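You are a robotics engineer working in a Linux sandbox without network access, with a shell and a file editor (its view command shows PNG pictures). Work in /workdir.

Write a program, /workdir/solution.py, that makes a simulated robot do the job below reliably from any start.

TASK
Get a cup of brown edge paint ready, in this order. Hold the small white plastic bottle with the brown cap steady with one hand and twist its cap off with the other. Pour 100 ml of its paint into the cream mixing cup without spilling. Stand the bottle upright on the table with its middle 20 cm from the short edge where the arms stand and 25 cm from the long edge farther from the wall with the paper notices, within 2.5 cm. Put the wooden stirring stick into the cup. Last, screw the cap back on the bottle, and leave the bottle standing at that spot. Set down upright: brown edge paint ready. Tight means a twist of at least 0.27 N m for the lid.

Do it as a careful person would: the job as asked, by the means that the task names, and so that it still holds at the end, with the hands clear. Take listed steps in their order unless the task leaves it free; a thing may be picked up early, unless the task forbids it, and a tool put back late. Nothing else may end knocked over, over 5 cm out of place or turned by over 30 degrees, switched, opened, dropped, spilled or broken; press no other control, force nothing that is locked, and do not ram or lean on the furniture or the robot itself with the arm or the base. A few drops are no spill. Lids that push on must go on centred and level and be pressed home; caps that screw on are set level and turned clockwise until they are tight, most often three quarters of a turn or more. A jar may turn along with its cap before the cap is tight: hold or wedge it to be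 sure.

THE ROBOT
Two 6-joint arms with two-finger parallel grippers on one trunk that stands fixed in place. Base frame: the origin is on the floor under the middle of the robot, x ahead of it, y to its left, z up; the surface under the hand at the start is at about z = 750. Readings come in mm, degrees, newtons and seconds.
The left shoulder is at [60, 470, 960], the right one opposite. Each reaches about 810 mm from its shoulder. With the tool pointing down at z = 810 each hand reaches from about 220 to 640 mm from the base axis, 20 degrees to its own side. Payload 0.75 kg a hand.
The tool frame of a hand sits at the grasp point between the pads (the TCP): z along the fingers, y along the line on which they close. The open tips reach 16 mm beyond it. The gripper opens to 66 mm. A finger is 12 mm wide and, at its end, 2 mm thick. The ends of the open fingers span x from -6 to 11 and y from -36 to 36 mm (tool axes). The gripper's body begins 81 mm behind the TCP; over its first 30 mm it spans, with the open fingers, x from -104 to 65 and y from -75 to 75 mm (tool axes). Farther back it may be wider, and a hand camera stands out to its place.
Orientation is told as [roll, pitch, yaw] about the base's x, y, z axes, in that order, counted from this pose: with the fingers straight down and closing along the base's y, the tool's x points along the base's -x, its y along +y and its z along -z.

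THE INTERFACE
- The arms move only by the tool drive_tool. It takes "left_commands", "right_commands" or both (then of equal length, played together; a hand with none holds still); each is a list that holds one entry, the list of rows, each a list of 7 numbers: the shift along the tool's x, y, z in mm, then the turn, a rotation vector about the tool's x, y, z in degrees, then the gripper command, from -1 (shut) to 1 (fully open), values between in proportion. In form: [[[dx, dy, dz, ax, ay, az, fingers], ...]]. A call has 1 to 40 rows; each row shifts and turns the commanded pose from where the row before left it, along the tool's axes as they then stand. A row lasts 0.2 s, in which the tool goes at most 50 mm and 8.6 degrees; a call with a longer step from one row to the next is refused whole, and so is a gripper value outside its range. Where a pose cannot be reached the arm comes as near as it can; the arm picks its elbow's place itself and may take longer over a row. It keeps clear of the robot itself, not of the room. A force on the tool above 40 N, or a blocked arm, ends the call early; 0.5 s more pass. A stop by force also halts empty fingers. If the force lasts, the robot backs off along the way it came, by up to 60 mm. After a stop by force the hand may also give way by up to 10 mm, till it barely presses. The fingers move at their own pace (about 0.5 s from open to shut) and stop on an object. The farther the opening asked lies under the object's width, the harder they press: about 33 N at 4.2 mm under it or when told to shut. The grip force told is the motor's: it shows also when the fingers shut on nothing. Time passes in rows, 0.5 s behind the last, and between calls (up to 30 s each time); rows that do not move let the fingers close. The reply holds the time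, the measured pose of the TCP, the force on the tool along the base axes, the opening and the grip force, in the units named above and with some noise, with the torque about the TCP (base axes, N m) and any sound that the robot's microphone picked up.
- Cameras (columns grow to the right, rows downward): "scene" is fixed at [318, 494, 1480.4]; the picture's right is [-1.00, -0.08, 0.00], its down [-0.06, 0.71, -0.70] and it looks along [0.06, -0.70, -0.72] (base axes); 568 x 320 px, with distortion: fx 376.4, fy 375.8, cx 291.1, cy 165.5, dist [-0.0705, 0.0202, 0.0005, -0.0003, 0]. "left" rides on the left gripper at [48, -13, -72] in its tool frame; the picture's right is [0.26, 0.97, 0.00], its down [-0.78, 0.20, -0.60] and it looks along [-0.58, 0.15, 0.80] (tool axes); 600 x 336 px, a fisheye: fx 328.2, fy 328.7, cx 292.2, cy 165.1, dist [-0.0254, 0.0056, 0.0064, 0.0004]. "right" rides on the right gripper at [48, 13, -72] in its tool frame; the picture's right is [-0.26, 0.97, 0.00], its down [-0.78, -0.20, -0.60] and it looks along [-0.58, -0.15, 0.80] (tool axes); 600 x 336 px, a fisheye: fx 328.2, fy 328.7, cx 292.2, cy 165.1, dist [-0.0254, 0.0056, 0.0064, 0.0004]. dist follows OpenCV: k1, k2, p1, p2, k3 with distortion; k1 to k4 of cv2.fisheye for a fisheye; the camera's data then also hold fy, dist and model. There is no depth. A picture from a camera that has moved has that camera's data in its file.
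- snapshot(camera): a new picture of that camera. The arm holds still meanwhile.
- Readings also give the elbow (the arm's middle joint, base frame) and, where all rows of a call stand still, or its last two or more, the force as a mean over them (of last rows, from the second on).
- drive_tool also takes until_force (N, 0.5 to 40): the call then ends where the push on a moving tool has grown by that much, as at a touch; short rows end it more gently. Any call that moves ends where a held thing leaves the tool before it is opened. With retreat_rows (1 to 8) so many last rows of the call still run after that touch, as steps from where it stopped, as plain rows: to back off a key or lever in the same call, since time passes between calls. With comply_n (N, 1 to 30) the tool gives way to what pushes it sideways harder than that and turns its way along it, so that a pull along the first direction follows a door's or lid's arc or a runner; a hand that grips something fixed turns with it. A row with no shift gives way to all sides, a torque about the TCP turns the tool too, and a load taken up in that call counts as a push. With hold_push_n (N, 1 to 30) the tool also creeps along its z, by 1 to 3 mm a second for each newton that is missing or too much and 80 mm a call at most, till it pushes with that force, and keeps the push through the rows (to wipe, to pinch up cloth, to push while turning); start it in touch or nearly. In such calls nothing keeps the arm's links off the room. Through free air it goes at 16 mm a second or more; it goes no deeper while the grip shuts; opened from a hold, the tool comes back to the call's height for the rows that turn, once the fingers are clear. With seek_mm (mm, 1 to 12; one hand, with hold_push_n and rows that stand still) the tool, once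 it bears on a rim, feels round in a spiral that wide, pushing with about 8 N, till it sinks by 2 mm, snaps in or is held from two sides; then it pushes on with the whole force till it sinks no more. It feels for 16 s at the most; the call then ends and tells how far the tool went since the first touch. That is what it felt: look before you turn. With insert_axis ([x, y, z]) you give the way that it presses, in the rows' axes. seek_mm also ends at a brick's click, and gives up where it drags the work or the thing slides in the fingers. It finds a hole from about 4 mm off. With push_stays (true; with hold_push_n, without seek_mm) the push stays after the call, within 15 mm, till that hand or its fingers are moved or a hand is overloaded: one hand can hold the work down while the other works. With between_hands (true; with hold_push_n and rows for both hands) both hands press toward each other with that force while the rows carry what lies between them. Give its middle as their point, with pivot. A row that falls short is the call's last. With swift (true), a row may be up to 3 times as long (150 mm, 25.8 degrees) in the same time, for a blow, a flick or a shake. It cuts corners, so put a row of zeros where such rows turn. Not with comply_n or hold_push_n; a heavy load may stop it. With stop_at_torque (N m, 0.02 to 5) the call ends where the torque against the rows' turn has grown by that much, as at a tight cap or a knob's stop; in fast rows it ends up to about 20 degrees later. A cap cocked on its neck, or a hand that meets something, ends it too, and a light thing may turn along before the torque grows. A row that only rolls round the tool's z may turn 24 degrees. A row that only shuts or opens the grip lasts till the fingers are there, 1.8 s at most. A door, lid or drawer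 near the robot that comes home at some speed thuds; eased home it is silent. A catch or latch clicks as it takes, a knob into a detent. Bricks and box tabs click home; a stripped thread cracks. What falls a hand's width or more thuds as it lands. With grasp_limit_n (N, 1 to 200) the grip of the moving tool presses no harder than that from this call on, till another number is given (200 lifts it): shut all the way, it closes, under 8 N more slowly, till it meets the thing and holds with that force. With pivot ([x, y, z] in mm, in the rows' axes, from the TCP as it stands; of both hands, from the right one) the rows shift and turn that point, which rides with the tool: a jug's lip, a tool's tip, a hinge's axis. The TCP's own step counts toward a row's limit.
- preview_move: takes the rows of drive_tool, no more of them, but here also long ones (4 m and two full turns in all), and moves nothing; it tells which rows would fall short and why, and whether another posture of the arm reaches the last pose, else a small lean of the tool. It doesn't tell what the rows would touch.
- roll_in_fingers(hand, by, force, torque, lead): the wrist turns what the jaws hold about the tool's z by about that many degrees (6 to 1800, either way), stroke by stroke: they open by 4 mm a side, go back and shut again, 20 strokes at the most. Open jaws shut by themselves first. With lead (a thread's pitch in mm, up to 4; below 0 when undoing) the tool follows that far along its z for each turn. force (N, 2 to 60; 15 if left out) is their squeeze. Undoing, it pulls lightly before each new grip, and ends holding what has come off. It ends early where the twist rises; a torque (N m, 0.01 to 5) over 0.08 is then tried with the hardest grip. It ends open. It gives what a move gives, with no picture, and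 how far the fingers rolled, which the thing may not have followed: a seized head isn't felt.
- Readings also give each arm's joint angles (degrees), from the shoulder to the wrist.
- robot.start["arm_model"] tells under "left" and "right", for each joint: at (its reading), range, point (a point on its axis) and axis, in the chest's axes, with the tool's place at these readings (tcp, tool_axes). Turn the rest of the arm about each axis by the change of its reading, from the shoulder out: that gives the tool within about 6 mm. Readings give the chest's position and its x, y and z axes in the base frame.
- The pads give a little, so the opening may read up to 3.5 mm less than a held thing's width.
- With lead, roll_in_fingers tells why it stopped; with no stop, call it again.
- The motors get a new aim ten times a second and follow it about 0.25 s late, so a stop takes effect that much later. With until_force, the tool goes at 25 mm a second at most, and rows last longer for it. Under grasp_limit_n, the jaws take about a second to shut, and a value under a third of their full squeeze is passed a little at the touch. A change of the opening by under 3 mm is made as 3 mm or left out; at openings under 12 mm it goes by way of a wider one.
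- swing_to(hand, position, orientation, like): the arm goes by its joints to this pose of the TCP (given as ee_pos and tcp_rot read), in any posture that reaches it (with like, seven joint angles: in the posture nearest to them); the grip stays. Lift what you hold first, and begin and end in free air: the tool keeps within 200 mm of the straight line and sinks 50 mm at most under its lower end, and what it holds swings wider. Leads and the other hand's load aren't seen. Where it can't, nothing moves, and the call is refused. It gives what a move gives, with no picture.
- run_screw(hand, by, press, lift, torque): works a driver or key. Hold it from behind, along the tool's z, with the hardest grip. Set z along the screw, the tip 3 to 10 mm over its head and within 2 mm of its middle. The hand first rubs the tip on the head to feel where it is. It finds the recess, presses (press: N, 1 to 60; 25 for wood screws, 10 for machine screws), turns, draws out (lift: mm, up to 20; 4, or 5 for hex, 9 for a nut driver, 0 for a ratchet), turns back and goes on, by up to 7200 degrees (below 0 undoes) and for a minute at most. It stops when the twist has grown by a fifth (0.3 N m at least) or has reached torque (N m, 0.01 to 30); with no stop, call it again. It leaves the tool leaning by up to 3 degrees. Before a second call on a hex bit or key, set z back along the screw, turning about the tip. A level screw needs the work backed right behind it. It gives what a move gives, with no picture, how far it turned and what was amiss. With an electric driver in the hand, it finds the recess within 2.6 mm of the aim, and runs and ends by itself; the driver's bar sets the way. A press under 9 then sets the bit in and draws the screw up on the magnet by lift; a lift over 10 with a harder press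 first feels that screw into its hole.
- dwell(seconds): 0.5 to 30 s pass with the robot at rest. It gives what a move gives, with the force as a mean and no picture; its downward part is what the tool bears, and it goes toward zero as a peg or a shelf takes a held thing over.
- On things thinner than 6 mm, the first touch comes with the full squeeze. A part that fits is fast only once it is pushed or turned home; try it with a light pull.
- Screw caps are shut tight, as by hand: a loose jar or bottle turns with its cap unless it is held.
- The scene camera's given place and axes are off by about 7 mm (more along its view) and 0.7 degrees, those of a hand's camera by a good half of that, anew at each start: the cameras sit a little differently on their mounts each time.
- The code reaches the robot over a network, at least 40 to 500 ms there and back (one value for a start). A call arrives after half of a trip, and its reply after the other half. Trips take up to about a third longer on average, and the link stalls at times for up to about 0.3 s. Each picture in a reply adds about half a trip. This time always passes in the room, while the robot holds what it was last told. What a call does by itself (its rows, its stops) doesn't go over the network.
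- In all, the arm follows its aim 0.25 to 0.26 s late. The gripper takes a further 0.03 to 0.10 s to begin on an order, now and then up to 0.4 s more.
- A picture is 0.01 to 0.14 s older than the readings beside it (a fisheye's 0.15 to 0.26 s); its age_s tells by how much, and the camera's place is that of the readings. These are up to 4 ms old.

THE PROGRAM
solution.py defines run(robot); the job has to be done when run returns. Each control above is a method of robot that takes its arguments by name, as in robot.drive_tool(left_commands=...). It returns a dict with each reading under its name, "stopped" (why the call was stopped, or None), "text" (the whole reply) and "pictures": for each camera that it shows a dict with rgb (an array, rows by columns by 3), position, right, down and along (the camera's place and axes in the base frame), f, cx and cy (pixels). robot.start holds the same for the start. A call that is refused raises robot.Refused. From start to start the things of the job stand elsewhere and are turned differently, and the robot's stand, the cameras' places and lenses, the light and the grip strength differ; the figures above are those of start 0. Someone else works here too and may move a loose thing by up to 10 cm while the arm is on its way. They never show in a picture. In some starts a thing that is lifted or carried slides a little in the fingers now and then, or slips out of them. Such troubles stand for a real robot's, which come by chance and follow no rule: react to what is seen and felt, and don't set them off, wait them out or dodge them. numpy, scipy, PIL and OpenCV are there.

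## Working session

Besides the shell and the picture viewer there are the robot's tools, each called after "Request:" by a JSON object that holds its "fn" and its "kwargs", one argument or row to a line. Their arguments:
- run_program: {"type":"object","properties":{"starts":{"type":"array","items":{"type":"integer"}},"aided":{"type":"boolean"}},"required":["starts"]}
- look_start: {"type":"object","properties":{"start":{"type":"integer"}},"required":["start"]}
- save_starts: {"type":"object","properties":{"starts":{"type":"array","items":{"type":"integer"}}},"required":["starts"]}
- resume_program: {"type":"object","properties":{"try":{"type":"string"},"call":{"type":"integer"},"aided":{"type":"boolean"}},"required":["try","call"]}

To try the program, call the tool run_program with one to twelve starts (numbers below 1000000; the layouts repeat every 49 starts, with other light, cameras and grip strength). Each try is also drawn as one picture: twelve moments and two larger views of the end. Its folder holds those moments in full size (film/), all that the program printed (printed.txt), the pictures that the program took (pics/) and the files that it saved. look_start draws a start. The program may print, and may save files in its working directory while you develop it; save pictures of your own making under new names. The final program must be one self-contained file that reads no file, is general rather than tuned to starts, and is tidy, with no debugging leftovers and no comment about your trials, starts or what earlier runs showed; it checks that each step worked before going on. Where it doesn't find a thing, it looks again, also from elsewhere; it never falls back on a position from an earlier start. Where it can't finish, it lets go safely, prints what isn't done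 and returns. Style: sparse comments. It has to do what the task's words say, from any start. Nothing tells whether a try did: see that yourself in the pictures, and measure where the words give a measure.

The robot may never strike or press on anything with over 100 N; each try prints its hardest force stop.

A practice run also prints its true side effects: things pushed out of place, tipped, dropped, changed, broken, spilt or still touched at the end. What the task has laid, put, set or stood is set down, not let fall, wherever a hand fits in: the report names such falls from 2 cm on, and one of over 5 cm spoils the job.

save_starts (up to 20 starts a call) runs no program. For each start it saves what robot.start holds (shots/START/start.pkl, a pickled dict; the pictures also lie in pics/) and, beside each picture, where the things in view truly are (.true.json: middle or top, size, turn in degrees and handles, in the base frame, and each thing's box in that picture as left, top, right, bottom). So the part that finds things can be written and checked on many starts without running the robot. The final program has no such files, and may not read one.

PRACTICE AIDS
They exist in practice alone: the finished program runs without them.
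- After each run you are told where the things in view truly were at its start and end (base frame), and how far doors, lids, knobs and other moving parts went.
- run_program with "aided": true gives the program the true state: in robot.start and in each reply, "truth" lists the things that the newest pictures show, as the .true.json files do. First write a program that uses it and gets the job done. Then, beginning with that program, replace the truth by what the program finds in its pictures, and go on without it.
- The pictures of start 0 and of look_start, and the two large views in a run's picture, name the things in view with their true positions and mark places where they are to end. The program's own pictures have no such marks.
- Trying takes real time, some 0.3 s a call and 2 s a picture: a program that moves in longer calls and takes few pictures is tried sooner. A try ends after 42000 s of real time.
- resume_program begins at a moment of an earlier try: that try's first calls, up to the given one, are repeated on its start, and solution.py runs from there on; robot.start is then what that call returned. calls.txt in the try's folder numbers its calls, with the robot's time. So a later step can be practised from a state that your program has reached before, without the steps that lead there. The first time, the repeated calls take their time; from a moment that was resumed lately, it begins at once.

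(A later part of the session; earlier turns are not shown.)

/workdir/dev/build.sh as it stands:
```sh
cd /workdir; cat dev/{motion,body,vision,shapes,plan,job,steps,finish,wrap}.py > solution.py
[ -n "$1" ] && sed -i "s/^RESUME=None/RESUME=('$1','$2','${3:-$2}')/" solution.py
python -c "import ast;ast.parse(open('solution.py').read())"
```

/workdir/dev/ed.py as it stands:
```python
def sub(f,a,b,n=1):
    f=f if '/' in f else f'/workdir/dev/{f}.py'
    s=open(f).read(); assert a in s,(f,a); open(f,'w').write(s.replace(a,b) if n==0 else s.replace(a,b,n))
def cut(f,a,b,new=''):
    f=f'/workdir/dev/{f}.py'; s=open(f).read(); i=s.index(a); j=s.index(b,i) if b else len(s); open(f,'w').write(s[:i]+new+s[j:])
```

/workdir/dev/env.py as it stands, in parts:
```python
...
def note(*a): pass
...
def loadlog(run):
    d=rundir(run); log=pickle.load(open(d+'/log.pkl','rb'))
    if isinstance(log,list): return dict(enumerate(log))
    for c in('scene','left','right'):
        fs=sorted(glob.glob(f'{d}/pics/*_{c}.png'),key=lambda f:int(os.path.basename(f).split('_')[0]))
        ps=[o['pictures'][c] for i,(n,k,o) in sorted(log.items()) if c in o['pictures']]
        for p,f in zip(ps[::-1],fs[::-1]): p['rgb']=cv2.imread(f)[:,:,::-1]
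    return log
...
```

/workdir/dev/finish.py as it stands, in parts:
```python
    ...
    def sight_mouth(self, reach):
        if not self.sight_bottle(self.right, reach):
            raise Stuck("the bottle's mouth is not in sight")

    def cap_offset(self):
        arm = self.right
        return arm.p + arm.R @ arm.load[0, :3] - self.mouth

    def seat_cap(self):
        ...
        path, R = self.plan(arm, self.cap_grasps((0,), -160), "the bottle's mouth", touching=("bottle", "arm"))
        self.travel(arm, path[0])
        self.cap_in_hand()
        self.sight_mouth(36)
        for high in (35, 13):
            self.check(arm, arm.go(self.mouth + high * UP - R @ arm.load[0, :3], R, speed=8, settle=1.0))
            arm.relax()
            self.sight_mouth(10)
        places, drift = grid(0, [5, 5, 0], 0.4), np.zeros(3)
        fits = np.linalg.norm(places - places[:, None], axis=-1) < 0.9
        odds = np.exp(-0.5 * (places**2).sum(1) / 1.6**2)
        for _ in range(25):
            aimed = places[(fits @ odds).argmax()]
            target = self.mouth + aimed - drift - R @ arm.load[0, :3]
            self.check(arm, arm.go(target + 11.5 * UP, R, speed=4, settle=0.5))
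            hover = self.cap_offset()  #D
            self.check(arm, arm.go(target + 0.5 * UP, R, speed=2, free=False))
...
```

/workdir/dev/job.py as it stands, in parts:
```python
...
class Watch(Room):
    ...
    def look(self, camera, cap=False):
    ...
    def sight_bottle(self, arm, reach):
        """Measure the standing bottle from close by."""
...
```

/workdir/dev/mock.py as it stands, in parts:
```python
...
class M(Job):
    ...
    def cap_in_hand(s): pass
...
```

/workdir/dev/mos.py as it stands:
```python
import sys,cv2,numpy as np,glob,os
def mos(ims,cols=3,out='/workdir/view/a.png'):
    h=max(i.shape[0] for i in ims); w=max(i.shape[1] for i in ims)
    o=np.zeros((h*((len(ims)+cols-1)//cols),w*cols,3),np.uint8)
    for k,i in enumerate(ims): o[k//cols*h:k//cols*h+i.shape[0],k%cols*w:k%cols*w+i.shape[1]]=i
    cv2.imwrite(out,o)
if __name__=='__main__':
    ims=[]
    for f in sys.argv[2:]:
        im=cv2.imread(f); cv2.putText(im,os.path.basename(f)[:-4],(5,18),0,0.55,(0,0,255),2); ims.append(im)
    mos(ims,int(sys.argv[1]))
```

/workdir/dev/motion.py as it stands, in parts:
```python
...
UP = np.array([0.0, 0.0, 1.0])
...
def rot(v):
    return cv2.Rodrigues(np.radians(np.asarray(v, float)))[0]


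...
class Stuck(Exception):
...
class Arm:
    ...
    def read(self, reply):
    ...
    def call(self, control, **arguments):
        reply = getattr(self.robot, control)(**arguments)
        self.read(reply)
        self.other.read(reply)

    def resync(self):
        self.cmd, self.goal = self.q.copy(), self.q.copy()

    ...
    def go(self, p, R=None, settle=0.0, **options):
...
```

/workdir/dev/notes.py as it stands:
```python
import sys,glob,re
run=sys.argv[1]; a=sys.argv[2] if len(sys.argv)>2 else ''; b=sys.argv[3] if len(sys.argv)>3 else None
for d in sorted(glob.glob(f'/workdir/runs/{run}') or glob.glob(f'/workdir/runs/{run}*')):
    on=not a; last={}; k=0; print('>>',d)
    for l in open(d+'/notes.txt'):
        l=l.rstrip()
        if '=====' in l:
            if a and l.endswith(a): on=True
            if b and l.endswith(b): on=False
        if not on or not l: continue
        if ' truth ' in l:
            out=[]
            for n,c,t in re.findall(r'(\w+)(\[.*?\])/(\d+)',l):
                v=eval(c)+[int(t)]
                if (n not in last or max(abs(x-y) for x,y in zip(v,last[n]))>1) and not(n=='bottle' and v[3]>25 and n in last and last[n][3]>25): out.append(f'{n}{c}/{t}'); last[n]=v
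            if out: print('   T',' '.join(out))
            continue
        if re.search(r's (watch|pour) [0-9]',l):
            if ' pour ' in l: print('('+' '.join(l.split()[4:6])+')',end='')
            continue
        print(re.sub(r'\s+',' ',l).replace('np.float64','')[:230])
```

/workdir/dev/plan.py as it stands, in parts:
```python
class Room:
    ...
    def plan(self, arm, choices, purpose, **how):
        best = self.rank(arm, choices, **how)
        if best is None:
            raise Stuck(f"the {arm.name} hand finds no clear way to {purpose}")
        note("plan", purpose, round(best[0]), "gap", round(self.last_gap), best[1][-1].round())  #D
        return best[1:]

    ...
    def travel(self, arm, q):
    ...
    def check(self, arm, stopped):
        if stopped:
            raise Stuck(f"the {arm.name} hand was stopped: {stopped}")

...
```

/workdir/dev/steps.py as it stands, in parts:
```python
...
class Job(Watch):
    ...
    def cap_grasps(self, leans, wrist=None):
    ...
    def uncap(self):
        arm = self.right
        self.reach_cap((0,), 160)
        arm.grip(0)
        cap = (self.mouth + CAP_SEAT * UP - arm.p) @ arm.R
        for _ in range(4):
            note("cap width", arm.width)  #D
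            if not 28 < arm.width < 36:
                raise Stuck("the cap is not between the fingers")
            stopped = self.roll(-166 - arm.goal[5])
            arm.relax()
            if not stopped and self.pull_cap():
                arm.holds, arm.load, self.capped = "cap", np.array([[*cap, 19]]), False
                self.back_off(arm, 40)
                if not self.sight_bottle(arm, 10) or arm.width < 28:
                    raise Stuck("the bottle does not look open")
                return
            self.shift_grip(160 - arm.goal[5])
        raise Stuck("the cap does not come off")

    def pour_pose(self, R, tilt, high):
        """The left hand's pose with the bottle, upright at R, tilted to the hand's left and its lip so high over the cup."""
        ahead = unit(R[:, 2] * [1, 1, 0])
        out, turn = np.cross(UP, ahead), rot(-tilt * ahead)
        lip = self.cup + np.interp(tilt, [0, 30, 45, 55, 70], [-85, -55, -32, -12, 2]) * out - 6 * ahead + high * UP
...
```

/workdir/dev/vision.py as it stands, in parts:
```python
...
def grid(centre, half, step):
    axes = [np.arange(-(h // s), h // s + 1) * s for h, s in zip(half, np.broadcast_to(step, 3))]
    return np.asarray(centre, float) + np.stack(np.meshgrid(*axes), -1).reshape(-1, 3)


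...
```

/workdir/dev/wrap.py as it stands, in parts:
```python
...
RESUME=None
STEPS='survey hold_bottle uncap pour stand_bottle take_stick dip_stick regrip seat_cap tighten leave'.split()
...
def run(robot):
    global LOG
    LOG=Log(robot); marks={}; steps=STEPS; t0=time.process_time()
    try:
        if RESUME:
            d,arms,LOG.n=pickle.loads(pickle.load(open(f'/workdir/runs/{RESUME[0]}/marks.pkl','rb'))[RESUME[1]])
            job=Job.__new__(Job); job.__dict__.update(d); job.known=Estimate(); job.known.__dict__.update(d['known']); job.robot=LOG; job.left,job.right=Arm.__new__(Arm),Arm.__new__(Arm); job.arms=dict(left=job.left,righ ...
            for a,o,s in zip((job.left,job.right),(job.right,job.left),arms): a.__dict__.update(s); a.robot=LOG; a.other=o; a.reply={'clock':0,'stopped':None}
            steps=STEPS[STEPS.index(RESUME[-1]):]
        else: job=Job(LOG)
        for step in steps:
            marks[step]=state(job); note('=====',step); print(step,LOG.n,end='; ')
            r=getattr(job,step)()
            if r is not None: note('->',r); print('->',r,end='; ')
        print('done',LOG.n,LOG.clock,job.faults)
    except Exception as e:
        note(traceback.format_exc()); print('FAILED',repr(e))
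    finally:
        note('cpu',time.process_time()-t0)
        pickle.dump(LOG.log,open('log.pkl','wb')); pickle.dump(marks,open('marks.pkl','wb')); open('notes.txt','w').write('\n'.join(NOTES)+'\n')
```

```bash
cd /workdir/dev; for s in 17 1 29 38; do python notes.py 024_start$s seat_cap tighten | grep -v " learn .*True" | cut -c1-150 | grep -E "hop|>>|pressed|T lid|T bottle" ; done; python notes.py 024_start46 seat_cap tighten | grep -v " learn .*True" | cut -c1-170 | head -50;  python notes.py 024_start40 regrip tighten | grep -v " learn .*True" | cut -c1-170 | head -50
```

```text
>> /workdir/runs/024_start17
   T bottle[400, -90, 824]/0 cup[493, -109, 795]/0 stick[510, -110, 819]/58 lid[401, -92, 966]/0
   T lid[399, -90, 932]/0
   T lid[398, -91, 910]/0
#261 359s hop [0. 0. 0.] [-0.23 -0.12 11.67] [0.54 0.56 0.72] [3. 3. 6.]
#262 362s pressed [ 0.98 0.46 -0.95] [ 6.3 7. 16.8]
   T lid[399, -90, 896]/0
>> /workdir/runs/024_start1
   T bottle[404, -92, 824]/0 cup[620, 62, 795]/0 stick[636, 57, 819]/58 lid[399, -95, 961]/7
   T lid[405, -93, 934]/7
   T lid[403, -93, 913]/7
#255 391s hop [0. 0. 0.] [ 0.12 0.01 11.86] [-0.55 2.03 6.35] [12. 12. 16.]
   T lid[404, -89, 907]/3
#263 400s hop [0. 0. 0.] [ 0.98 -1.07 12.65] [ 0.75 -1.41 5.86] [ 2. 4. 13.]
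   T lid[405, -93, 906]/2
#271 410s hop [-0.4 0. 0. ] [-0.46 -1.67 10.77] [-0.06 -0.4 5.56] [ 8. 8. 17.]
#279 419s hop [0.8 0.8 0. ] [ 1.12 0.42 11.46] [-0.87 0.39 -0.93] [2. 2. 5.]
#280 422s pressed [ 0.58 1.28 -3.94] [ 6. 8.4 15.5]
   T bottle[405, -90, 824]/0 lid[405, -90, 897]/0
>> /workdir/runs/024_start29
   T bottle[404, -142, 824]/1 cup[623, 16, 795]/0 stick[638, 8, 819]/58 lid[401, -145, 969]/0
   T lid[405, -141, 933]/0
   T lid[404, -142, 910]/0
#231 316s hop [0. 0. 0.] [-0.38 0.08 11.71] [-0.01 0.21 -1.19] [3. 3. 6.]
#232 318s pressed [ 0.34 0.31 -3.2 ] [-2.8 -2.3 10.5]
   T lid[405, -141, 897]/0
>> /workdir/runs/024_start38
   T bottle[400, -38, 824]/0 cup[617, 123, 795]/0 stick[634, 122, 819]/59 lid[396, -38, 966]/0
   T lid[398, -39, 930]/1
   T lid[400, -37, 914]/1
#271 370s hop [0. 0. 0.] [ 0.46 0.36 12.73] [-0.89 -0.57 -1.44] [10. 13. 10.]
#272 372s pressed [ 0.71 0.73 -3.01] [13.5 18.5 17.9]
   T lid[400, -37, 897]/0
>> /workdir/runs/024_start46
#242 330s ===== seat_cap
#242 330s plan the bottle's mouth 10 gap 40 [ 42. 42. 57. -2. 81. -160.]
   T bottle[465, -112, 824]/0 cup[637, 190, 795]/0 stick[640, 207, 819]/122 lid[465, -115, 962]/0
#244 338s cap in hand [-0.61 0.32 9.05 -0.96 1.28] 0.86 [-0.44 -0.02 8.62]
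#245 338s sight right [ 458.99 -105.71 898.44] [-0.42 0.18] 0.84 tool [-0.46 -3.16 72.61] dq [-0.2 0. 0. 2.4 0.6 0.3]
   T lid[464, -113, 930]/0
#253 346s sight right [ 459.38 -105.3 898.77] [-0.02 0.29] 0.76 tool [ 0.8 -0.04 39.6 ] dq [-0.2 0. 0. 2.5 0.6 0.2]
   T lid[464, -112, 912]/0
#256 348s learn right bottle False [ -6.4 -0.1 -14.4 -0.6 7.2] 72.2
#256 348s Traceback (most recent call last):
 File "solution.py", line 1799, in run
 r=getattr(job,step)()
 File "solution.py", line 1702, in seat_cap
 self.sight_mouth(10)
 ~~~~~~~~~~~~~~~~^^^^
 File "solution.py", line 1686, in sight_mouth
 raise Stuck("the bottle's mouth is not in sight")
<run_path>.Stuck: the bottle's mouth is not in sight
#256 348s cpu 17.04
>> /workdir/runs/024_start40
#210 294s ===== regrip
#211 295s plan the bottle 24 gap 40 [-53. 51. 92. -2. -45. -2.]
   T bottle[448, -42, 824]/0 cup[584, 129, 795]/0 stick[586, 146, 820]/121 lid[223, -445, 998]/6
#214 307s sight left [447.74 -46.57 898.2 ] [ 2.09 -1.86] 0.74 tool [-54.84 0.2 84.51] dq [-0.3 0.2 -0. -0.2 -0. 2.9]
#221 313s sight left [446.05 -44.4 899.19] [ 0.66 -0.28] 0.78 tool [-71.15 0.35 33.71] dq [-0.3 0.2 -0. -0.1 -0. 3. ]
#228 319s sight left [445.35 -43.7 897.98] [ 0.28 -0.02] 0.81 tool [-73.17 0.58 11.51] dq [-0.3 0.2 -0. -0.1 -0. 3. ]
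#236 328s closed left 51.9
#237 328s plan carry the bottle 7 gap 40 [-57. 51. 90. -2. -41. -2.]
   T bottle[423, -78, 838]/0
#242 334s down 20 [ 0.3 -1.7 -14.4] [-9. 10. 11.]
#243 335s ===== seat_cap
#243 335s plan the bottle's mouth 10 gap 40 [ 47. 39. 61. 1. 79. -160.]
   T bottle[424, -80, 825]/1 lid[423, -77, 966]/1
#246 346s cap in hand [0.75 0.05 5.88 0.32 0.23] 0.64 [0.61 0.24 6.49]
#247 346s sight right [419.24 -80.25 898.51] [-0.4 0.19] 0.84 tool [-1.64 1.31 72.72] dq [ 0.5 0.2 0.1 -1.4 0.8 -0.3]
   T lid[422, -80, 935]/1
#253 352s sight right [419.08 -80.09 899.41] [-0.11 0.3 ] 0.9 tool [ 1.06 -0.06 40.56] dq [ 0.4 0.2 0.1 -1.3 0.8 -0.3]
   T lid[421, -80, 913]/1
#260 358s sight right [419.26 -79.91 899.25] [0.1 0.43] 0.81 tool [ 0.9 0.49 18.84] dq [ 0.4 0.3 0.1 -1.2 0.7 -0.3]
#267 366s hop [0. 0. 0.] [ 0.61 1.26 10.83] [0.89 1.96 6.12] [ 6. 5. 12.]
   T lid[423, -77, 906]/0
#275 374s hop [0. 0. 0.] [-0.99 -1.49 12.27] [1.92 0.66 5.44] [13. 13. 17.]
   T bottle[425, -78, 824]/1 lid[424, -79, 906]/1
#283 383s hop [0. 0. 0.] [-0.85 -2.4 13.7 ] [0.79 0.67 5.53] [14. 14. 18.]
   T lid[422, -79, 906]/0
#291 391s hop [-0.4 -0.8 0. ] [-1.78 -1.58 11.96] [-2.01 -1.07 5.55] [-2. -2. 10.]
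   T lid[420, -80, 906]/0
#299 399s hop [ 0. -0.8 0. ] [-0.91 -1.51 9.98] [-0.1 0.67 5.33] [13. 13. 16.]
   T lid[422, -78, 906]/1
#307 408s hop [ 0. -1.2 0. ] [-0.87 -3.52 10.6 ] [ 1.11 -0.73 5.54] [12. 16. 16.]
   T lid[423, -80, 906]/1
#315 416s hop [-0.8 -0.8 0. ] [-2.56 -3.73 10.41] [-0.69 -1.15 5.64] [12. 13. 17.]
   T lid[421, -81, 906]/0
#322 423s hop [-1.6 0.4 0. ] [-3.25 -2.33 11.7 ] [-1.78 -1.86 5.45] [12. 14. 17.]
#328 430s hop [-1.6 0.4 0. ] [-2.87 -0.72 11.69] [-3.07 -1.11 5.58] [13. 12. 16.]
   T lid[419, -80, 906]/1
#336 438s hop [-1.6 0.4 0. ] [-3.08 -0.13 12.09] [-0.99 -0.4 5.47] [13. 13. 16.]
   T lid[421, -80, 906]/0
#344 447s hop [-1.2 1.6 0. ] [-2.06 1.79 12.08] [-3.1 0.26 5.59] [-2. -1. 10.]
   T lid[419, -79, 906]/1
#352 455s hop [-1.2 1.6 0. ] [-1.09 3.14 11.13] [-0.38 1.09 5.58] [13. 15. 18.]
   T lid[421, -78, 906]/1
#360 464s hop [ 0.4 -2.4 0. ] [-0.83 -3.18 9.13] [-0.09 -1.49 5.87] [13. 12. 19.]
   T lid[422, -81, 907]/1
#368 472s hop [-1.6 1.2 0. ] [-3.21 -0.55 10.09] [-1.89 1.78 5.87] [13. 12. 20.]
   T lid[420, -78, 907]/0
#376 480s hop [ 1.6 -2. 0. ] [ 1.6 -2.4 12.18] [ 2.72 -2.14 6.05] [12. 12. 19.]
   T lid[425, -82, 907]/1
#384 489s hop [ 0.8 -2.4 0. ] [-0.56 -2.02 11.5 ] [-0.01 -1.98 5.76] [13. 15. 17.]
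```

```bash
cd /workdir; sed -n '/def seat_cap/,/def tighten/p' dev/old/v1/finish.py; for r in 018_start0 019_start0 020_start13 020_start7 021_start13 021_start7 021_start17 021_start21 021_start33 021_start46 022_start13; do echo $r; python dev/notes.py $r seat_cap tighten 2>/dev/null| grep -v " learn \| sight " | cut -c1-260 | head -16; done | head -120
```

```text
    def seat_cap(self):
        arm = self.right
        self.check(arm, arm.go(arm.p - (self.cap_height() + 7) * UP, speed=3, free=False))
        note("pressed", self.cap_height(), arm.force)  #D
        if self.cap_height() > 3.5:
            arm.relax()
            arm.call("drive_tool", right_commands=[[[0, 0, 0, 0, 0, 0, -1]] * 5], hold_push_n=10, seek_mm=4)
            arm.resync()
            note("sought", self.cap_height(), arm.reply.get("the right tool went since the first touch"), arm.reply["stopped"])  #D
        self.look("right")  #D
        return self.cap_height() < 3.5

    def roll(self, angle, step, **options):
        """Turn the right hand about its own axis, clockwise from above; gives the angle that it went."""
        arm, before = self.right, self.right.q[5]
        rows = max(1, round(abs(angle) / step))
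        turned = arm.cmd + np.outer(np.arange(1, rows + 1) / rows, [0, 0, 0, 0, 0, angle])
        arm.goal = arm.goal + [0, 0, 0, 0, 0, angle]
        arm.play(turned, **options)
        return arm.q[5] - before

    def tighten(self):
018_start0
>> /workdir/runs/018_start0
019_start0
>> /workdir/runs/019_start0
#238 263s ===== seat_cap
#239 282s 8, 16.1]
right_mean force: [-2.67, 1.84, 12.01]
right_torque: [-0.05, 0.38, -0.01]
right_grip_width: 31.9
right_gripper_force: 32.8
right_joint angles: [49.7, 35.4, 0.0, 67.9, -3.1, 74.7, -154.1]
right_elbow: [204.0, -300.0, 1170.0]
right joints allow a turn about the tool's z of: [330.0, -20.0]
the right tool went since the first touch: [2.5, 2.5, -1.2]
chest position: [-0.1, -0.1, 960.0]
chest axes: [[1.0, 0.0, 0.0003], [0.0, 1.0, 0.0], [-0.0003, 0.0, 1.0]]
stops so far: 1, the hardest at 58 N
#239 282s seated at [ 5.8 4.6 -2.3]
   T bottle[402, -83, 825]/2 cup[480, -2, 795]/0 stick[496, -4, 819]/59 lid[404, -83, 897]/2
020_start13
>> /workdir/runs/020_start13
#338 374s ===== seat_cap
#339 377s pressed 3.58 [ 8.7 9.1 20.8]
#341 396s sought -5.98 [-2.5, -0.7, -0.2] None
   T bottle[379, -133, 824]/1 cup[518, 27, 795]/0 stick[534, 29, 819]/59 lid[380, -133, 897]/1
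#342 396s -> True
020_start7
>> /workdir/runs/020_start7
021_start13
>> /workdir/runs/021_start13
021_start7
>> /workdir/runs/021_start7
021_start17
>> /workdir/runs/021_start17
021_start21
>> /workdir/runs/021_start21
021_start33
>> /workdir/runs/021_start33
021_start46
>> /workdir/runs/021_start46
022_start13
>> /workdir/runs/022_start13
```

```bash
cd /workdir/dev; python - <<'E'
from ed import *
cut('finish','        places, drift = grid(0, [5, 5, 0], 0.4)','    def tighten','''        for _ in range(4):
            target = self.mouth - R @ arm.load[0, :3]
            self.check(arm, arm.go(target + 11.5 * UP, R, speed=4, settle=0.5))
            hover = self.cap_offset()  #D
            self.check(arm, arm.go(target + 0.5 * UP, R, speed=2, free=False))
            landed = self.cap_offset()
            note("hop", hover, landed, arm.force.round())  #D
            self.look("right")  #D
            if landed[2] < 3:
                break
            arm.call("drive_tool", right_commands=[[[0, 0, 0, 0, 0, 0, -1]] * 5], hold_push_n=10, seek_mm=4)
            arm.resync()
            note("sought", self.cap_offset(), arm.force.round(), {k: v for k, v in arm.reply.items() if " " in k and "joint" not in k and "chest" not in k and k != "text"}, arm.reply["stopped"])  #D
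            self.look("right")  #D
            if self.cap_offset()[2] < landed[2] - 5:
                return
        self.check(arm, arm.go(target - 8 * UP, R, speed=2, free=False))

''')
E
cd ..; bash dev/build.sh 024_start21 seat_cap
```

```text
(no output)
```

Request:
{"fn": "resume_program", "kwargs": {
  "try": "024_start21",
  "call": 287,
  "aided": true
}}

```text
start 21: the program ran to its end; ended at 529 s after 27 calls; force stops 0; side effects: brown bottle is still touched; picture: runs/025_start21/film.png
truly, at the start (base frame, mm): brown paint bottle middle [305.0, -244.0, 824.0], turned -84.0 degrees; mixing cup middle [568.0, -48.0, 795.0], turned -126.0 degrees; steel table top [830.0, -270.0, 750.0], turned -90.0 degrees; stirring stick middle [369.0, -68.0, 752.0], turned -165.0 degrees; lid middle [305.0, -244.0, 893.0], turned -84.0 degrees; pink paint box flap middle [264.0, -502.0, 807.0], turned to -0.0 degrees (shut 0.0, open 115.0); leather tab middle [362.0, -392.0, 761.0], turned -64.0 degrees; leather tab middle [385.0, -390.0, 763.0], turned 6.0 degrees; leather tab middle [321.0, -425.0, 760.0], turned -30.0 degrees; leather tab middle [378.0, -367.0, 761.0], turned 74.0 degrees; leather tab middle [370.0, -419.0, 759.0], turned 14.0 degrees; leather tab middle [341.0, -395.0, 758.0], turned 54.0 degrees; leather tab middle [332.0, -426.0, 758.0], turned 3.0 degrees; leather tab middle [378.0, -384.0, 758.0], turned 43.0 degrees; leather tab middle [358.0, -398.0, 756.0], turned 25.0 degrees; leather tab middle [388.0, -375.0, 759.0], turned -56.0 degrees
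truly, at the end (base frame, mm): brown paint bottle middle [404.0, -143.0, 824.0], turned -69.0 degrees; mixing cup middle [568.0, -48.0, 795.0], turned -126.0 degrees; steel table top [830.0, -270.0, 750.0], turned -90.0 degrees; stirring stick middle [584.0, -52.0, 819.0], turned 168.0 degrees; lid middle [404.0, -143.0, 894.0], turned -25.0 degrees; leather tab middle [399.0, -274.0, 751.0], turned -45.0 degrees; leather tab middle [426.0, -304.0, 753.0], turned 3.0 degrees; leather tab middle [419.0, -308.0, 758.0], turned 1.0 degrees; leather tab middle [462.0, -306.0, 752.0], turned 7.0 degrees; leather tab middle [416.0, -318.0, 756.0], turned -33.0 degrees; leather tab middle [461.0, -310.0, 756.0], turned 33.0 degrees; leather tab middle [382.0, -320.0, 754.0], turned 33.0 degrees; leather tab middle [472.0, -310.0, 758.0], turned -68.0 degrees; leather tab middle [408.0, -322.0, 752.0], turned 15.0 degrees; leather tab middle [445.0, -320.0, 758.0], turned -39.0 degrees; leather tab middle [527.0, -279.0, 755.0], turned 25.0 degrees
truly, parts that move: pink paint box flap turns from 0 (shut) to 115 (open) degrees: -0 at the start, -0 to -0 on the way, -0 at the end; pink box roller turns from 0 (shut) to 360 (open) degrees: 0 at the start, 0 to 0 on the way, 0 at the end
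seat_cap 287; tighten 303; -> (np.float64(255.88798773081626), np.float64(0.4302270805746549)); leave 311; FAILED KeyError('scene')
```

```bash
cd /workdir/dev; ls ../runs | tail -1;  python notes.py 025 | grep -v " learn .*True" | cut -c1-230 | head -60
```

```text
025_start21
>> /workdir/runs/025_start21
#287 471s ===== seat_cap
#287 471s plan the bottle's mouth 7 gap 40 [ 43. 26. 83. 1. 70. -159.]
   T bottle[403, -143, 825]/0 cup[568, -48, 795]/0 stick[584, -52, 819]/58 lid[403, -146, 964]/1
#289 478s cap in hand [ 0.06 0.4 7.19 -0.95 0.2 ] 0.71 [ 0.45 -0.74 6.85]
#290 478s sight right [ 398.94 -140. 897.93] [-0.72 -0.29] 0.82 tool [ 0.21 -2.35 74.3 ] dq [ 1. 0.8 -0.6 -1.1 0.8 -0.7]
   T lid[403, -144, 935]/1
#296 486s sight right [ 399.17 -139.78 897.27] [0.13 0.24] 0.82 tool [-0.86 -0.26 43.49] dq [ 1. 0.7 -0.6 -1.1 0.8 -0.7]
   T lid[403, -145, 911]/1
#299 489s sight right [ 399.47 -139.8 897.33] [0.14 0.18] 0.67 tool [-0.46 -1.2 20.13] dq [ 1. 0.7 -0.6 -1.1 0.7 -0.7]
#301 494s hop [ 0.06 -0.41 11.22] [0.96 0.56 0.47] [1. 2. 6.]
   T lid[403, -143, 899]/1
#303 496s ===== tighten
#304 504s twist 99.48 0.14 [ 1.02 -0.37 -3.24] None
#305 509s twist 199.79 0.03 [-0.01 1.26 -3.84] None
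#306 519s STOPPED drive_tool stopped in row 37 (right hand): the torque grew by the amount asked; the commanded pose is now the measured one
#306 519s twist 252.55 0.0 [ 0.22 1.66 -4.34] None
#307 520s twist 253.57 0.31 [ 0.22 1.57 -4.34] None
#308 521s twist 254.28 0.34 [ 0.22 1.55 -4.34] None
#309 522s twist 254.88 0.39 [ 0.22 1.45 -4.34] None
#310 524s twist 255.89 0.43 [ 0.23 1.45 -4.34] None
   T lid[404, -143, 894]/1
#311 524s -> ((255.88798773081626), (0.4302270805746549))
#311 524s ===== leave
#314 529s Traceback (most recent call last):
 File "solution.py", line 1796, in run
 r=getattr(job,step)()
 File "solution.py", line 1746, in leave
 self.park(right)
 ~~~~~~~~~^^^^^^^
 File "solution.py", line 862, in park
 eye, table = np.(self.robot.start["pictures"]["scene"]["position"]), grid([450, -40, TABLE + 50], [250, 250, 0], 50)
 ~~~~~~~~~~~~~~~~~~~~~~~~~~~~^^^^^^^^^
KeyError: 'scene'
#314 529s cpu 0.75
```

```bash
cd /workdir/dev; python - <<'E'
from ed import *
sub('wrap',"            steps=STEPS[STEPS.index(RESUME[-1]):]","""            pics=pickle.load(open(f'/workdir/runs/{RESUME[0]}/log.pkl','rb'))[0][2]['pictures']
            LOG.start={**robot.start,'pictures':{c:{**p,'rgb':np.zeros((320,568,3) if c=='scene' else (336,600,3),np.uint8)} for c,p in pics.items()}}
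            steps=STEPS[STEPS.index(RESUME[-1]):]""")
sub('finish',"            target = self.mouth - R @ arm.load[0, :3]\n","            target = self.mouth - R @ arm.load[0, :3] + TEST\n")
sub('wrap',"RESUME=None\n","RESUME=None\nTEST=np.array([-2.0,1.0,0])\n")
E
cd ..; bash dev/build.sh 024_start21 seat_cap
```

```text
(no output)
```

Request:
{"fn": "resume_program", "kwargs": {
  "try": "024_start21",
  "call": 287,
  "aided": true
}}

```text
start 21: the program ran to its end; ended at 791 s after 115 calls; force stops 0; side effects: none; picture: runs/026_start21/film.png
truly, at the start (base frame, mm): brown paint bottle middle [305.0, -244.0, 824.0], turned -84.0 degrees; mixing cup middle [568.0, -48.0, 795.0], turned -126.0 degrees; steel table top [830.0, -270.0, 750.0], turned -90.0 degrees; stirring stick middle [369.0, -68.0, 752.0], turned -165.0 degrees; lid middle [305.0, -244.0, 893.0], turned -84.0 degrees; pink paint box flap middle [264.0, -502.0, 807.0], turned to -0.0 degrees (shut 0.0, open 115.0); leather tab middle [362.0, -392.0, 761.0], turned -64.0 degrees; leather tab middle [385.0, -390.0, 763.0], turned 6.0 degrees; leather tab middle [321.0, -425.0, 760.0], turned -30.0 degrees; leather tab middle [378.0, -367.0, 761.0], turned 74.0 degrees; leather tab middle [370.0, -419.0, 759.0], turned 14.0 degrees; leather tab middle [341.0, -395.0, 758.0], turned 54.0 degrees; leather tab middle [332.0, -426.0, 758.0], turned 3.0 degrees; leather tab middle [378.0, -384.0, 758.0], turned 43.0 degrees; leather tab middle [358.0, -398.0, 756.0], turned 25.0 degrees; leather tab middle [388.0, -375.0, 759.0], turned -56.0 degrees
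truly, at the end (base frame, mm): brown paint bottle middle [406.0, -141.0, 824.0], turned -68.0 degrees; mixing cup middle [568.0, -48.0, 795.0], turned -126.0 degrees; steel table top [830.0, -270.0, 750.0], turned -90.0 degrees; stirring stick middle [584.0, -52.0, 819.0], turned 168.0 degrees; pink paint box flap middle [264.0, -502.0, 807.0], turned to -0.0 degrees (shut 0.0, open 115.0); edge paint box middle [260.0, -544.0, 788.0], turned -95.0 degrees; pink box roller middle [258.0, -574.0, 794.0], turned to 0.0 degrees (shut 0.0, open 360.0); leather tab middle [240.0, -418.0, 751.0], turned -58.0 degrees; leather tab middle [321.0, -425.0, 760.0], turned -30.0 degrees; leather tab middle [319.0, -446.0, 754.0], turned -45.0 degrees; leather tab middle [332.0, -426.0, 758.0], turned 3.0 degrees; leather tab middle [325.0, -468.0, 755.0], turned -63.0 degrees; leather tab middle [323.0, -432.0, 753.0], turned -13.0 degrees; round bamboo stand middle [274.0, -549.0, 759.0], turned -90.0 degrees; leather tab middle [343.0, -449.0, 759.0], turned -43.0 degrees; leather tab middle [326.0, -402.0, 754.0], turned 37.0 degrees
truly, parts that move: pink paint box flap turns from 0 (shut) to 115 (open) degrees: -0 at the start, -0 to -0 on the way, -0 at the end; pink box roller turns from 0 (shut) to 360 (open) degrees: 0 at the start, 0 to 0 on the way, 0 at the end
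seat_cap 287; tighten 342; -> (np.float64(325.68642441304553), np.float64(0.148750097094809)); leave 351; FAILED Stuck('the cap could not be reached')
```

```bash
cd /workdir/dev; r=$(ls ../runs | tail -1);  python notes.py $r | grep -v " learn .*True" | cut -c1-330 | sed -n '8,60p'
```

```text
#297 487s sight right [ 399.74 -139.59 897.6 ] [0.12 0.21] 0.82 tool [-0.18 0.22 41.93] dq [ 1. 0.7 -0.7 -1.1 0.7 -0.7]
   T lid[404, -144, 911]/1
#304 495s sight right [ 399.97 -139.52 897.97] [0.3 0.25] 0.7 tool [-0.9 -0.58 19.56] dq [ 1. 0.7 -0.7 -1.1 0.7 -0.7]
#308 502s hop [-2.24 1.05 11.16] [-1.32 1.73 7.33] [ 7. 7. 18.]
   T lid[401, -141, 906]/2
#310 520s sought [-3.19 -0.84 6.98] [ 0. -0. 13.] {'left_mean force': [1.29, -1.27, -0.02], 'right_mean force': [0.36, -0.16, 12.99], 'the right tool went since the first touch': [-2.2, -2.9, -0.4]} None
   T lid[399, -144, 906]/2
#318 530s hop [-2.77 2.54 9.95] [-2.02 2.42 7.14] [ 6. 6. 23.]
   T lid[400, -141, 906]/1
#320 548s sought [-4.99 -1.09 7.3 ] [-0. -1. 13.] {'left_mean force': [0.5, 0.19, -0.01], 'right_mean force': [-0.01, -0.67, 13.25], 'the right tool went since the first touch': [-2.9, -3.6, 0.0]} None
   T lid[397, -144, 906]/1
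#328 558s hop [-3.57 2.43 8.95] [-1.95 3.85 7.32] [ 7. 6. 20.]
   T lid[401, -139, 906]/1
#330 576s sought [-2.94 0.56 7.16] [ 1. -0. 13.] {'left_mean force': [0.46, 0.34, 0.01], 'right_mean force': [0.53, -0.19, 13.3], 'the right tool went since the first touch': [-1.2, -3.6, -0.4]} None
   T lid[399, -143, 906]/0
#338 586s hop [-2.54 2.39 13.25] [-2.52 1.82 7.14] [ 7. 7. 20.]
   T lid[400, -141, 906]/0
#340 604s sought [-1.19 3.83 7.24] [-0. -1. 13.] {'left_mean force': [0.29, 0.47, 0.02], 'right_mean force': [-0.38, -1.27, 13.05], 'the right tool went since the first touch': [0.7, 1.9, 0.1]} None
   T bottle[405, -141, 824]/1 lid[401, -139, 906]/1
#342 608s ===== tighten
#343 614s STOPPED drive_tool stopped in row 16 (right hand): the torque grew by the amount asked; the commanded pose is now the measured one
#343 614s twist 70.62 0.03 [14.47 -1.38 7.47] None
#344 615s twist 72.09 0.06 [14.86 -1.66 7.47] None
#345 616s twist 74.47 0.01 [15.27 -2.13 7.57] None
#346 618s twist 76.95 0.04 [15.16 -2.23 7.67] None
#347 625s twist 177.05 0.15 [18.29 -5.08 8.25] None
#348 634s twist 237.07 0.06 [15.14 -0.87 8.52] None
#349 643s twist 297.17 -0.01 [15.23 -0.87 8.71] None
#350 650s twist 325.69 0.14 [14.19 -1.37 7.8 ] None
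   T lid[417, -145, 907]/3
#351 650s -> ((325.68642441304553), (0.148750097094809))
#351 650s ===== leave
   T lid[478, -179, 767]/90
#360 673s FELL SHORT rot: [7.1, 0.7, -80.0]
right_ft_force: [6.2, 1.4, -0.3]
right_torque: [-0.02, -0.14, -0.06]
right_grip_width: 65.8
right_gripper_force: 0.0
right_joint angles: [7.5, -41.5, 0.0, 135.3, 1.0, 79.2, 87.4]
right_elbow: [-93.1, -490.1, 1224.1]
left joints allow a turn about the tool's z of: [280.0, -240.0]
chest position: [0.2, 0.0, 959.9]
chest axes: [[1.0, 0.0, 0.0], [0.0, 1.0, 0.0], [0.0, 0.0, 1.0]]
#362 677s plan look 13 gap 50 [ -57. 16. 75. -7. 49. -137.]
#364 683s plan look 3 gap 50 [ -53. -14. 111. -11. 44. -130.]
#366 687s learn left bottle False [-118.4 -121.5 6.1 0.2 1.6] 2383.8
#366 687s off spot [114.61 123.54 0. ]
#366 687s plan the cap 36 gap 40 [ 47. 43. 59. -11. 49. 24.]
#370 701s learn scene bottle False [-70.4 72.1 0. 0.2 -0. ] 312.3
#370 701s plan the cap 54 gap 21 [35. 44. 58. 1. 48. 1.]
#374 712s plan the cap 54 gap 21 [35. 44. 58. 1. 48. 1.]
#378 729s plan the cap 54 gap 20 [35. 44. 58. 1. 48. 1.]
#382 740s plan look 6 gap 50 [17. 25. 71. 44. 99. 17.]
```

```bash
cd /workdir/dev; cat > d2.py <<'E'
PARTS=['motion','body','vision','shapes','plan','job','steps','finish']; exec(open('/workdir/dev/env.py').read())
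log=pickle.load(open('/workdir/runs/024_start21/log.pkl','rb'))
for i in (305,313):
    n,k,o=log[i]; print(i,n,[t for t in o.get('truth',[]) if t['name'] in('lid','brown paint bottle')])
print([ (i,n) for i,(n,k,o) in log.items() if 300<i<325 and o.get('truth')])
print(log[312][2]['text'])
E
python d2.py
```

```text
305 snapshot [{'name': 'brown paint bottle', 'centre': [403.0, -144.0, 825.0], 'size': [56.0, 56.0, 148.0], 'yaw': -69.0, 'tilt': 0, 'foot_top_z': [751.0, 899.0]}, {'name': 'lid', 'centre': [404.0, -144.0, 913.0], 'size': [34.0, 34.0, 16.0], 'yaw': -130.0, 'tilt': 1, 'foot_top_z': [904.0, 921.0]}]
313 snapshot [{'name': 'brown paint bottle', 'centre': [404.0, -143.0, 824.0], 'size': [56.0, 56.0, 148.0], 'yaw': -69.0, 'tilt': 1, 'foot_top_z': [750.0, 898.0]}, {'name': 'lid', 'centre': [403.0, -143.0, 906.0], 'size': [34.0, 34.0, 16.0], 'yaw': -130.0, 'tilt': 2, 'foot_top_z': [897.0, 915.0]}]
[(301, 'drive_tool'), (302, 'drive_tool'), (303, 'drive_tool'), (304, 'drive_tool'), (305, 'snapshot'), (306, 'drive_tool'), (307, 'drive_tool'), (308, 'drive_tool'), (309, 'drive_tool'), (310, 'drive_tool'), (311, 'drive_tool'), (312, 'drive_tool'), (313, 'snapshot'), (314, 'drive_tool'), (315, 'drive_tool'), (316, 'drive_tool'), (317, 'drive_tool'), (318, 'drive_tool'), (319, 'drive_tool'), (320, 'drive_tool'), (321, 'snapshot'), (322, 'drive_tool'), (323, 'drive_tool'), (324, 'drive_tool')]
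clock: 506.2
left_ee_pos: [403.2, -142.7, 831.4]
left_tcp_rot: [-13.7, -82.4, -45.7]
left_ft_force: [1.2, -0.3, 0.5]
left_torque: [0.16, 0.15, -0.06]
left_grip_width: 50.6
left_gripper_force: 32.8
left_joint angles: [61.2, 58.8, 0.0, 74.9, 2.8, -36.3, -0.3]
left_elbow: [198.9, 217.9, 1064.0]
right_ee_pos: [403.3, -142.1, 914.8]
right_tcp_rot: [-1.4, 0.8, -157.9]
right_ft_force: [7.9, 7.0, 16.9]
right_torque: [-0.47, 0.25, -0.03]
right_grip_width: 31.7
right_gripper_force: 32.0
right_joint angles: [43.3, 25.7, 0.0, 81.7, 1.0, 71.3, -159.2]
right_elbow: [194.1, -343.7, 1204.0]
right joints allow a turn about the tool's z of: [330.0, -10.0]
chest position: [0.0, 0.0, 959.9]
chest axes: [[1.0, 0.0, 0.0002], [0.0, 1.0, 0.0], [-0.0002, 0.0, 1.0]]
```

```bash
cd /workdir/dev; grep -n "TEST" *.py; python - <<'E'
from ed import *
cut('finish','    def seat_cap(self):','    def tighten','''    def cap_pose(self, R, axis, tilt, aside, high):
        """The right hand's pose with the cap tilted about axis, its opening so far toward its low side and so high over the mouth."""
        R = rot(tilt * axis) @ R
        return self.mouth + aside * np.cross(axis, UP) + high * UP - R @ (self.right.load[0, :3] + [0, 0, 8]), R

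    def seat_cap(self):
        arm = self.right
        path, R = self.plan(arm, self.cap_grasps((0,), -160), "the bottle's mouth", touching=("bottle", "arm"))
        self.travel(arm, path[0])
        self.cap_in_hand()
        self.sight_mouth(36)
        axis = R[:, 0] * np.sign(np.cross(R[:, 0], UP) @ (arm.shoulder - self.left.shoulder))
        for tilt, err in TEST:
            self.check(arm, arm.go(*self.cap_pose(R, axis, tilt, 2, 22), speed=8, settle=1.0))
            self.cap_in_hand()
            self.sight_bottle(arm, 10)
            self.mouth = self.mouth + err[0] * np.cross(axis, UP) + err[1] * axis
            self.check(arm, arm.go(*self.cap_pose(R, axis, tilt, 2, 8), speed=4, settle=0.7))
            out = []
            for at in ((tilt, 2, -2), (tilt, -2, -5), (0, -2, -7), (0, 0, -15)):
                self.check(arm, arm.go(*self.cap_pose(R, axis, *at), speed=2, turn=1.5, free=False))
                d = arm.p + arm.R @ (arm.load[0, :3] + [0, 0, 8]) - self.mouth
                out.append(np.array([d @ np.cross(axis, UP), d @ axis, d[2]]).round(1))
            note("try", tilt, err, *out, arm.force.round(), "cmd", (arm.cmd - arm.q).round(1), arm.reply["right_torque"], arm.reply.get("sound"))  #D
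            self.look("right")  #D
            self.check(arm, arm.go(*self.cap_pose(R, axis, 0, 0, 14), speed=4, free=False))
        raise Stuck("test over")

''')
sub('wrap',"TEST=np.array([-2.0,1.0,0])","TEST=[(t,e) for t in (14,8) for e in ((0,0),(1.5,0),(0,1.5),(-1.5,0),(0,-1.5),(2,2),(-1,-2.5))]")
E
cd ..; bash dev/build.sh 024_start21 seat_cap
```

```text
finish.py:171:            target = self.mouth - R @ arm.load[0, :3] + TEST
wrap.py:6:TEST=np.array([-2.0,1.0,0])
```

Request:
{"fn": "resume_program", "kwargs": {
  "try": "024_start21",
  "call": 287,
  "aided": true
}}

```text
start 21: the program ran to its end; ended at 862 s after 259 calls; force stops 0; side effects: brown bottle is still touched; brown bottle/cap is still touched; picture: runs/027_start21/film.png
truly, at the start (base frame, mm): brown paint bottle middle [305.0, -244.0, 824.0], turned -84.0 degrees; mixing cup middle [568.0, -48.0, 795.0], turned -126.0 degrees; steel table top [830.0, -270.0, 750.0], turned -90.0 degrees; stirring stick middle [369.0, -68.0, 752.0], turned -165.0 degrees; lid middle [305.0, -244.0, 893.0], turned -84.0 degrees; pink paint box flap middle [264.0, -502.0, 807.0], turned to -0.0 degrees (shut 0.0, open 115.0); leather tab middle [362.0, -392.0, 761.0], turned -64.0 degrees; leather tab middle [385.0, -390.0, 763.0], turned 6.0 degrees; leather tab middle [321.0, -425.0, 760.0], turned -30.0 degrees; leather tab middle [378.0, -367.0, 761.0], turned 74.0 degrees; leather tab middle [370.0, -419.0, 759.0], turned 14.0 degrees; leather tab middle [341.0, -395.0, 758.0], turned 54.0 degrees; leather tab middle [332.0, -426.0, 758.0], turned 3.0 degrees; leather tab middle [378.0, -384.0, 758.0], turned 43.0 degrees; leather tab middle [358.0, -398.0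, 756.0], turned 25.0 degrees; leather tab middle [388.0, -375.0, 759.0], turned -56.0 degrees
truly, at the end (base frame, mm): brown paint bottle middle [402.0, -139.0, 825.0], turned -67.0 degrees; mixing cup middle [568.0, -48.0, 795.0], turned -126.0 degrees; steel table top [830.0, -270.0, 750.0], turned -90.0 degrees; stirring stick middle [584.0, -52.0, 819.0], turned 168.0 degrees; lid middle [398.0, -141.0, 928.0], turned -132.0 degrees; leather tab middle [399.0, -274.0, 751.0], turned -45.0 degrees; leather tab middle [426.0, -304.0, 753.0], turned 3.0 degrees; leather tab middle [419.0, -308.0, 758.0], turned 1.0 degrees; leather tab middle [462.0, -306.0, 752.0], turned 7.0 degrees; leather tab middle [416.0, -318.0, 756.0], turned -33.0 degrees; leather tab middle [435.0, -314.0, 751.0], turned -13.0 degrees; leather tab middle [461.0, -310.0, 756.0], turned 33.0 degrees; leather tab middle [382.0, -320.0, 754.0], turned 33.0 degrees; leather tab middle [472.0, -310.0, 758.0], turned -68.0 degrees; leather tab middle [408.0, -322.0, 752.0], turned 15.0 degrees; leather tab middle [445.0, -320.0, 758.0], turned -39.0 degrees
truly, parts that move: pink paint box flap turns from 0 (shut) to 115 (open) degrees: -0 at the start, -0 to -0 on the way, -0 at the end
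seat_cap 287; FAILED Stuck('test over')
```

```bash
cd /workdir/dev; r=$(ls ../runs | tail -1);  python notes.py $r | grep -E " try |T |Stuck|STOP" | cut -c1-200 | head -70
```

```text
   T bottle[403, -143, 825]/0 cup[568, -48, 795]/0 stick[584, -52, 819]/58 lid[402, -146, 962]/3
   T lid[404, -147, 929]/14
#304 501s try 14 (0, 0) [ 2.9 0.5 -1.4] [-0.3 -0.1 -3.8] [-0.9 0.3 -7.9] [ -0.8 0.9 -11. ] [-1. 1. 9.] cmd [-0.3 0.5 0.8 0.3 -0.6 -0.5] [-0.34, 0.39, 0.0] None
   T lid[403, -143, 897]/0
   T lid[405, -147, 930]/14
#324 531s try 14 (1.5, 0) [ 2.6 -0.5 -2.3] [ 0.8 1. -3.8] [-1. 2.5 -1.3] [-1.5 3.3 -2. ] [ 6. 7. 23.] cmd [-0.2 1.4 1.4 0.6 -0.9 -0.5] [-0.26, 0.63, 0.09] None
   T lid[405, -142, 906]/1
   T lid[405, -147, 930]/14
#342 559s try 14 (0, 1.5) [ 2.3 -0.1 -1. ] [ 0.9 0.4 -1.9] [-1.1 1.2 -7.7] [-1.4 1.6 -7.8] [ 6. 7. 20.] cmd [-0.3 0.7 1.3 0.3 -0.8 -0.9] [-0.62, 0.49, -0.02] None
   T bottle[403, -142, 824]/2 lid[404, -140, 897]/1
   T lid[405, -145, 926]/13
#357 583s try 14 (-1.5, 0) [ 3.5 1.1 -0.8] [ 1.7 0.7 -4.4] [ 0.9 1.7 -8.2] [ 1. 2.4 -9.2] [ 7. 7. 16.] cmd [-0.1 0.3 1.4 0.8 -1. -0.7] [-0.76, 0.36, 0.03] None
   T lid[405, -140, 897]/1
   T bottle[403, -142, 826]/2 lid[404, -143, 928]/13
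#373 608s try 14 (0, -1.5) [ 4.1 1.4 -1.2] [ 0.4 0.8 -5.3] [-0.3 1. -7.1] [ -0. 1.2 -11.8] [ 3. 4. 12.] cmd [-0.4 0.2 1.2 0.9 -0.8 -0.8] [-0.44, 0.39, 0.13] None
   T bottle[403, -142, 824]/1 lid[403, -140, 897]/1
   T bottle[402, -143, 827]/1 lid[402, -144, 930]/13
#393 638s try 14 (2, 2) [ 3.4 1. -0.6] [ 3. 1.6 -1.9] [ 0.2 2.1 -3.1] [-0.2 3.4 -3.3] [ 4. 4. 21.] cmd [-0.2 0.8 1.7 0.6 -1.1 -0.9] [-0.42, 0.59, -0.02] None
   T bottle[405, -141, 824]/1 lid[409, -141, 906]/1
   T bottle[403, -142, 825]/1 lid[407, -147, 930]/13
#413 668s try 14 (-1, -2.5) [ 3.9 0.6 -0.1] [ 1.6 0.5 -4.6] [ 0.3 1.2 -8. ] [ 0.3 0.2 -10.5] [-2. -1. 10.] cmd [-0.5 0.5 1.1 0.9 -0.7 -1.1] [-0.42, 0.07, -0.01] None
   T bottle[401, -142, 824]/1 lid[401, -141, 897]/1
   T bottle[402, -143, 826]/1 lid[402, -145, 928]/7
#433 696s try 8 (0, 0) [ 3.8 1.1 -1.5] [-0.1 0.2 -6. ] [ 0.7 0.7 -8.2] [ 0. 1.2 -12.6] [4. 4. 9.] cmd [-0.4 0.1 1.2 0.7 -0.5 -1. ] [-0.22, 0.38, 0.03] None
   T lid[403, -141, 897]/1
   T lid[402, -146, 930]/7
#453 724s try 8 (1.5, 0) [ 2.5 0.6 -1.8] [ 1.1 -0.2 -5.3] [-0.9 0.4 -8.7] [ -1. 0. -14.3] [4. 5. 8.] cmd [-0.4 0.1 0.8 0.4 -0.2 -0.9] [-0.18, 0.4, 0.0] None
   T lid[403, -141, 898]/1
   T lid[405, -145, 935]/7
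#472 752s try 8 (0, 1.5) [ 3.7 1.2 -0.5] [ 2.9 0.8 -1. ] [ 0.3 2.1 -0.3] [-0.2 3.1 -1.6] [ 6. 5. 22.] cmd [-0.4 1.2 1.4 0.9 -0.6 -1. ] [-0.27, 0.61, 0.09] None
   T bottle[403, -141, 824]/1 lid[406, -139, 906]/3
   T lid[405, -144, 929]/9
#488 776s try 8 (-1.5, 0) [ 3.5 0.7 -2. ] [ 0.8 -0.3 -6.7] [ 0.2 -0. -7.9] [ 0.1 1.1 -11.4] [ 4. 6. 15.] cmd [-0.5 0. 1.5 1.1 -1. -1.2] [-0.6, 0.3, 0.03] None
   T lid[404, -140, 897]/1
   T lid[403, -144, 930]/7
#508 805s try 8 (0, -1.5) [ 3.8 0.4 -2.3] [-0. -0.1 -6.5] [-0.6 0. -7.9] [ -0.6 -0. -12.5] [ 1. 1. 12.] cmd [-0.6 0.2 1.2 1.1 -0.5 -1.3] [-0.18, 0.14, 0.04] None
   T lid[402, -140, 897]/1
   T bottle[401, -141, 831]/1 lid[403, -144, 930]/7
#524 829s try 8 (2, 2) [ 2.5 0.3 -1.5] [ 1.7 0.7 -3.9] [-1.6 0.5 -7.7] [ -2.3 0.4 -13.7] [ 3. 4. 10.] cmd [-0.7 -0. 1. 0.7 -0.1 -1.5] [-0.23, 0.51, 0.03] None
   T bottle[403, -140, 828]/0 lid[403, -140, 901]/0
   T bottle[401, -141, 831]/0 lid[403, -144, 935]/7
#544 858s try 8 (-1, -2.5) [ 2.9 -0.7 -1.6] [ 2.2 -0.2 -2.3] [-0.6 1.3 -4.6] [-1.2 1.3 -7.9] [ 9. 8. 18.] cmd [-0.7 0.5 1.5 1. -0.4 -1.5] [-0.18, 0.24, 0.02] None
   T bottle[402, -139, 824]/1 lid[399, -139, 906]/1
 raise Stuck("test over")
<run_path>.Stuck: test over
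```

```bash
cd /workdir/dev; cat mos.py; cat > d2.py <<'E'
PARTS=['motion','body','vision','shapes','plan','job','steps','finish']; exec(open('/workdir/dev/env.py').read())
ims=[]
for run,ids in (('027_start21',(305,325,343,473)),('024_start7',(246,396)),('024_start40',(268,)),('024_start29',(233,)),('024_start46',(256,))):
    log=loadlog(run)
    for i in ids:
        n,k,o=log[i]; im=o['pictures']['right']['rgb'][:,:,::-1]
        t={t['name']:t for t in o['truth']}
        c=cv2.resize(im[60:300,170:430].copy(),None,fx=1.6,fy=1.6,interpolation=cv2.INTER_CUBIC)
        cv2.putText(c,f"{run} {i} lid z {t['lid']['centre'][2]}",(4,16),0,.5,(255,0,0),2); ims.append(c)
mos(ims,3)
E
python d2.py
```

```text
import sys,cv2,numpy as np,glob,os
def mos(ims,cols=3,out='/workdir/view/a.png'):
    h=max(i.shape[0] for i in ims); w=max(i.shape[1] for i in ims)
    o=np.zeros((h*((len(ims)+cols-1)//cols),w*cols,3),np.uint8)
    for k,i in enumerate(ims): o[k//cols*h:k//cols*h+i.shape[0],k%cols*w:k%cols*w+i.shape[1]]=i
    cv2.imwrite(out,o)
if __name__=='__main__':
    ims=[]
    for f in sys.argv[2:]:
        im=cv2.imread(f); cv2.putText(im,os.path.basename(f)[:-4],(5,18),0,0.55,(0,0,255),2); ims.append(im)
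    mos(ims,int(sys.argv[1]))
```

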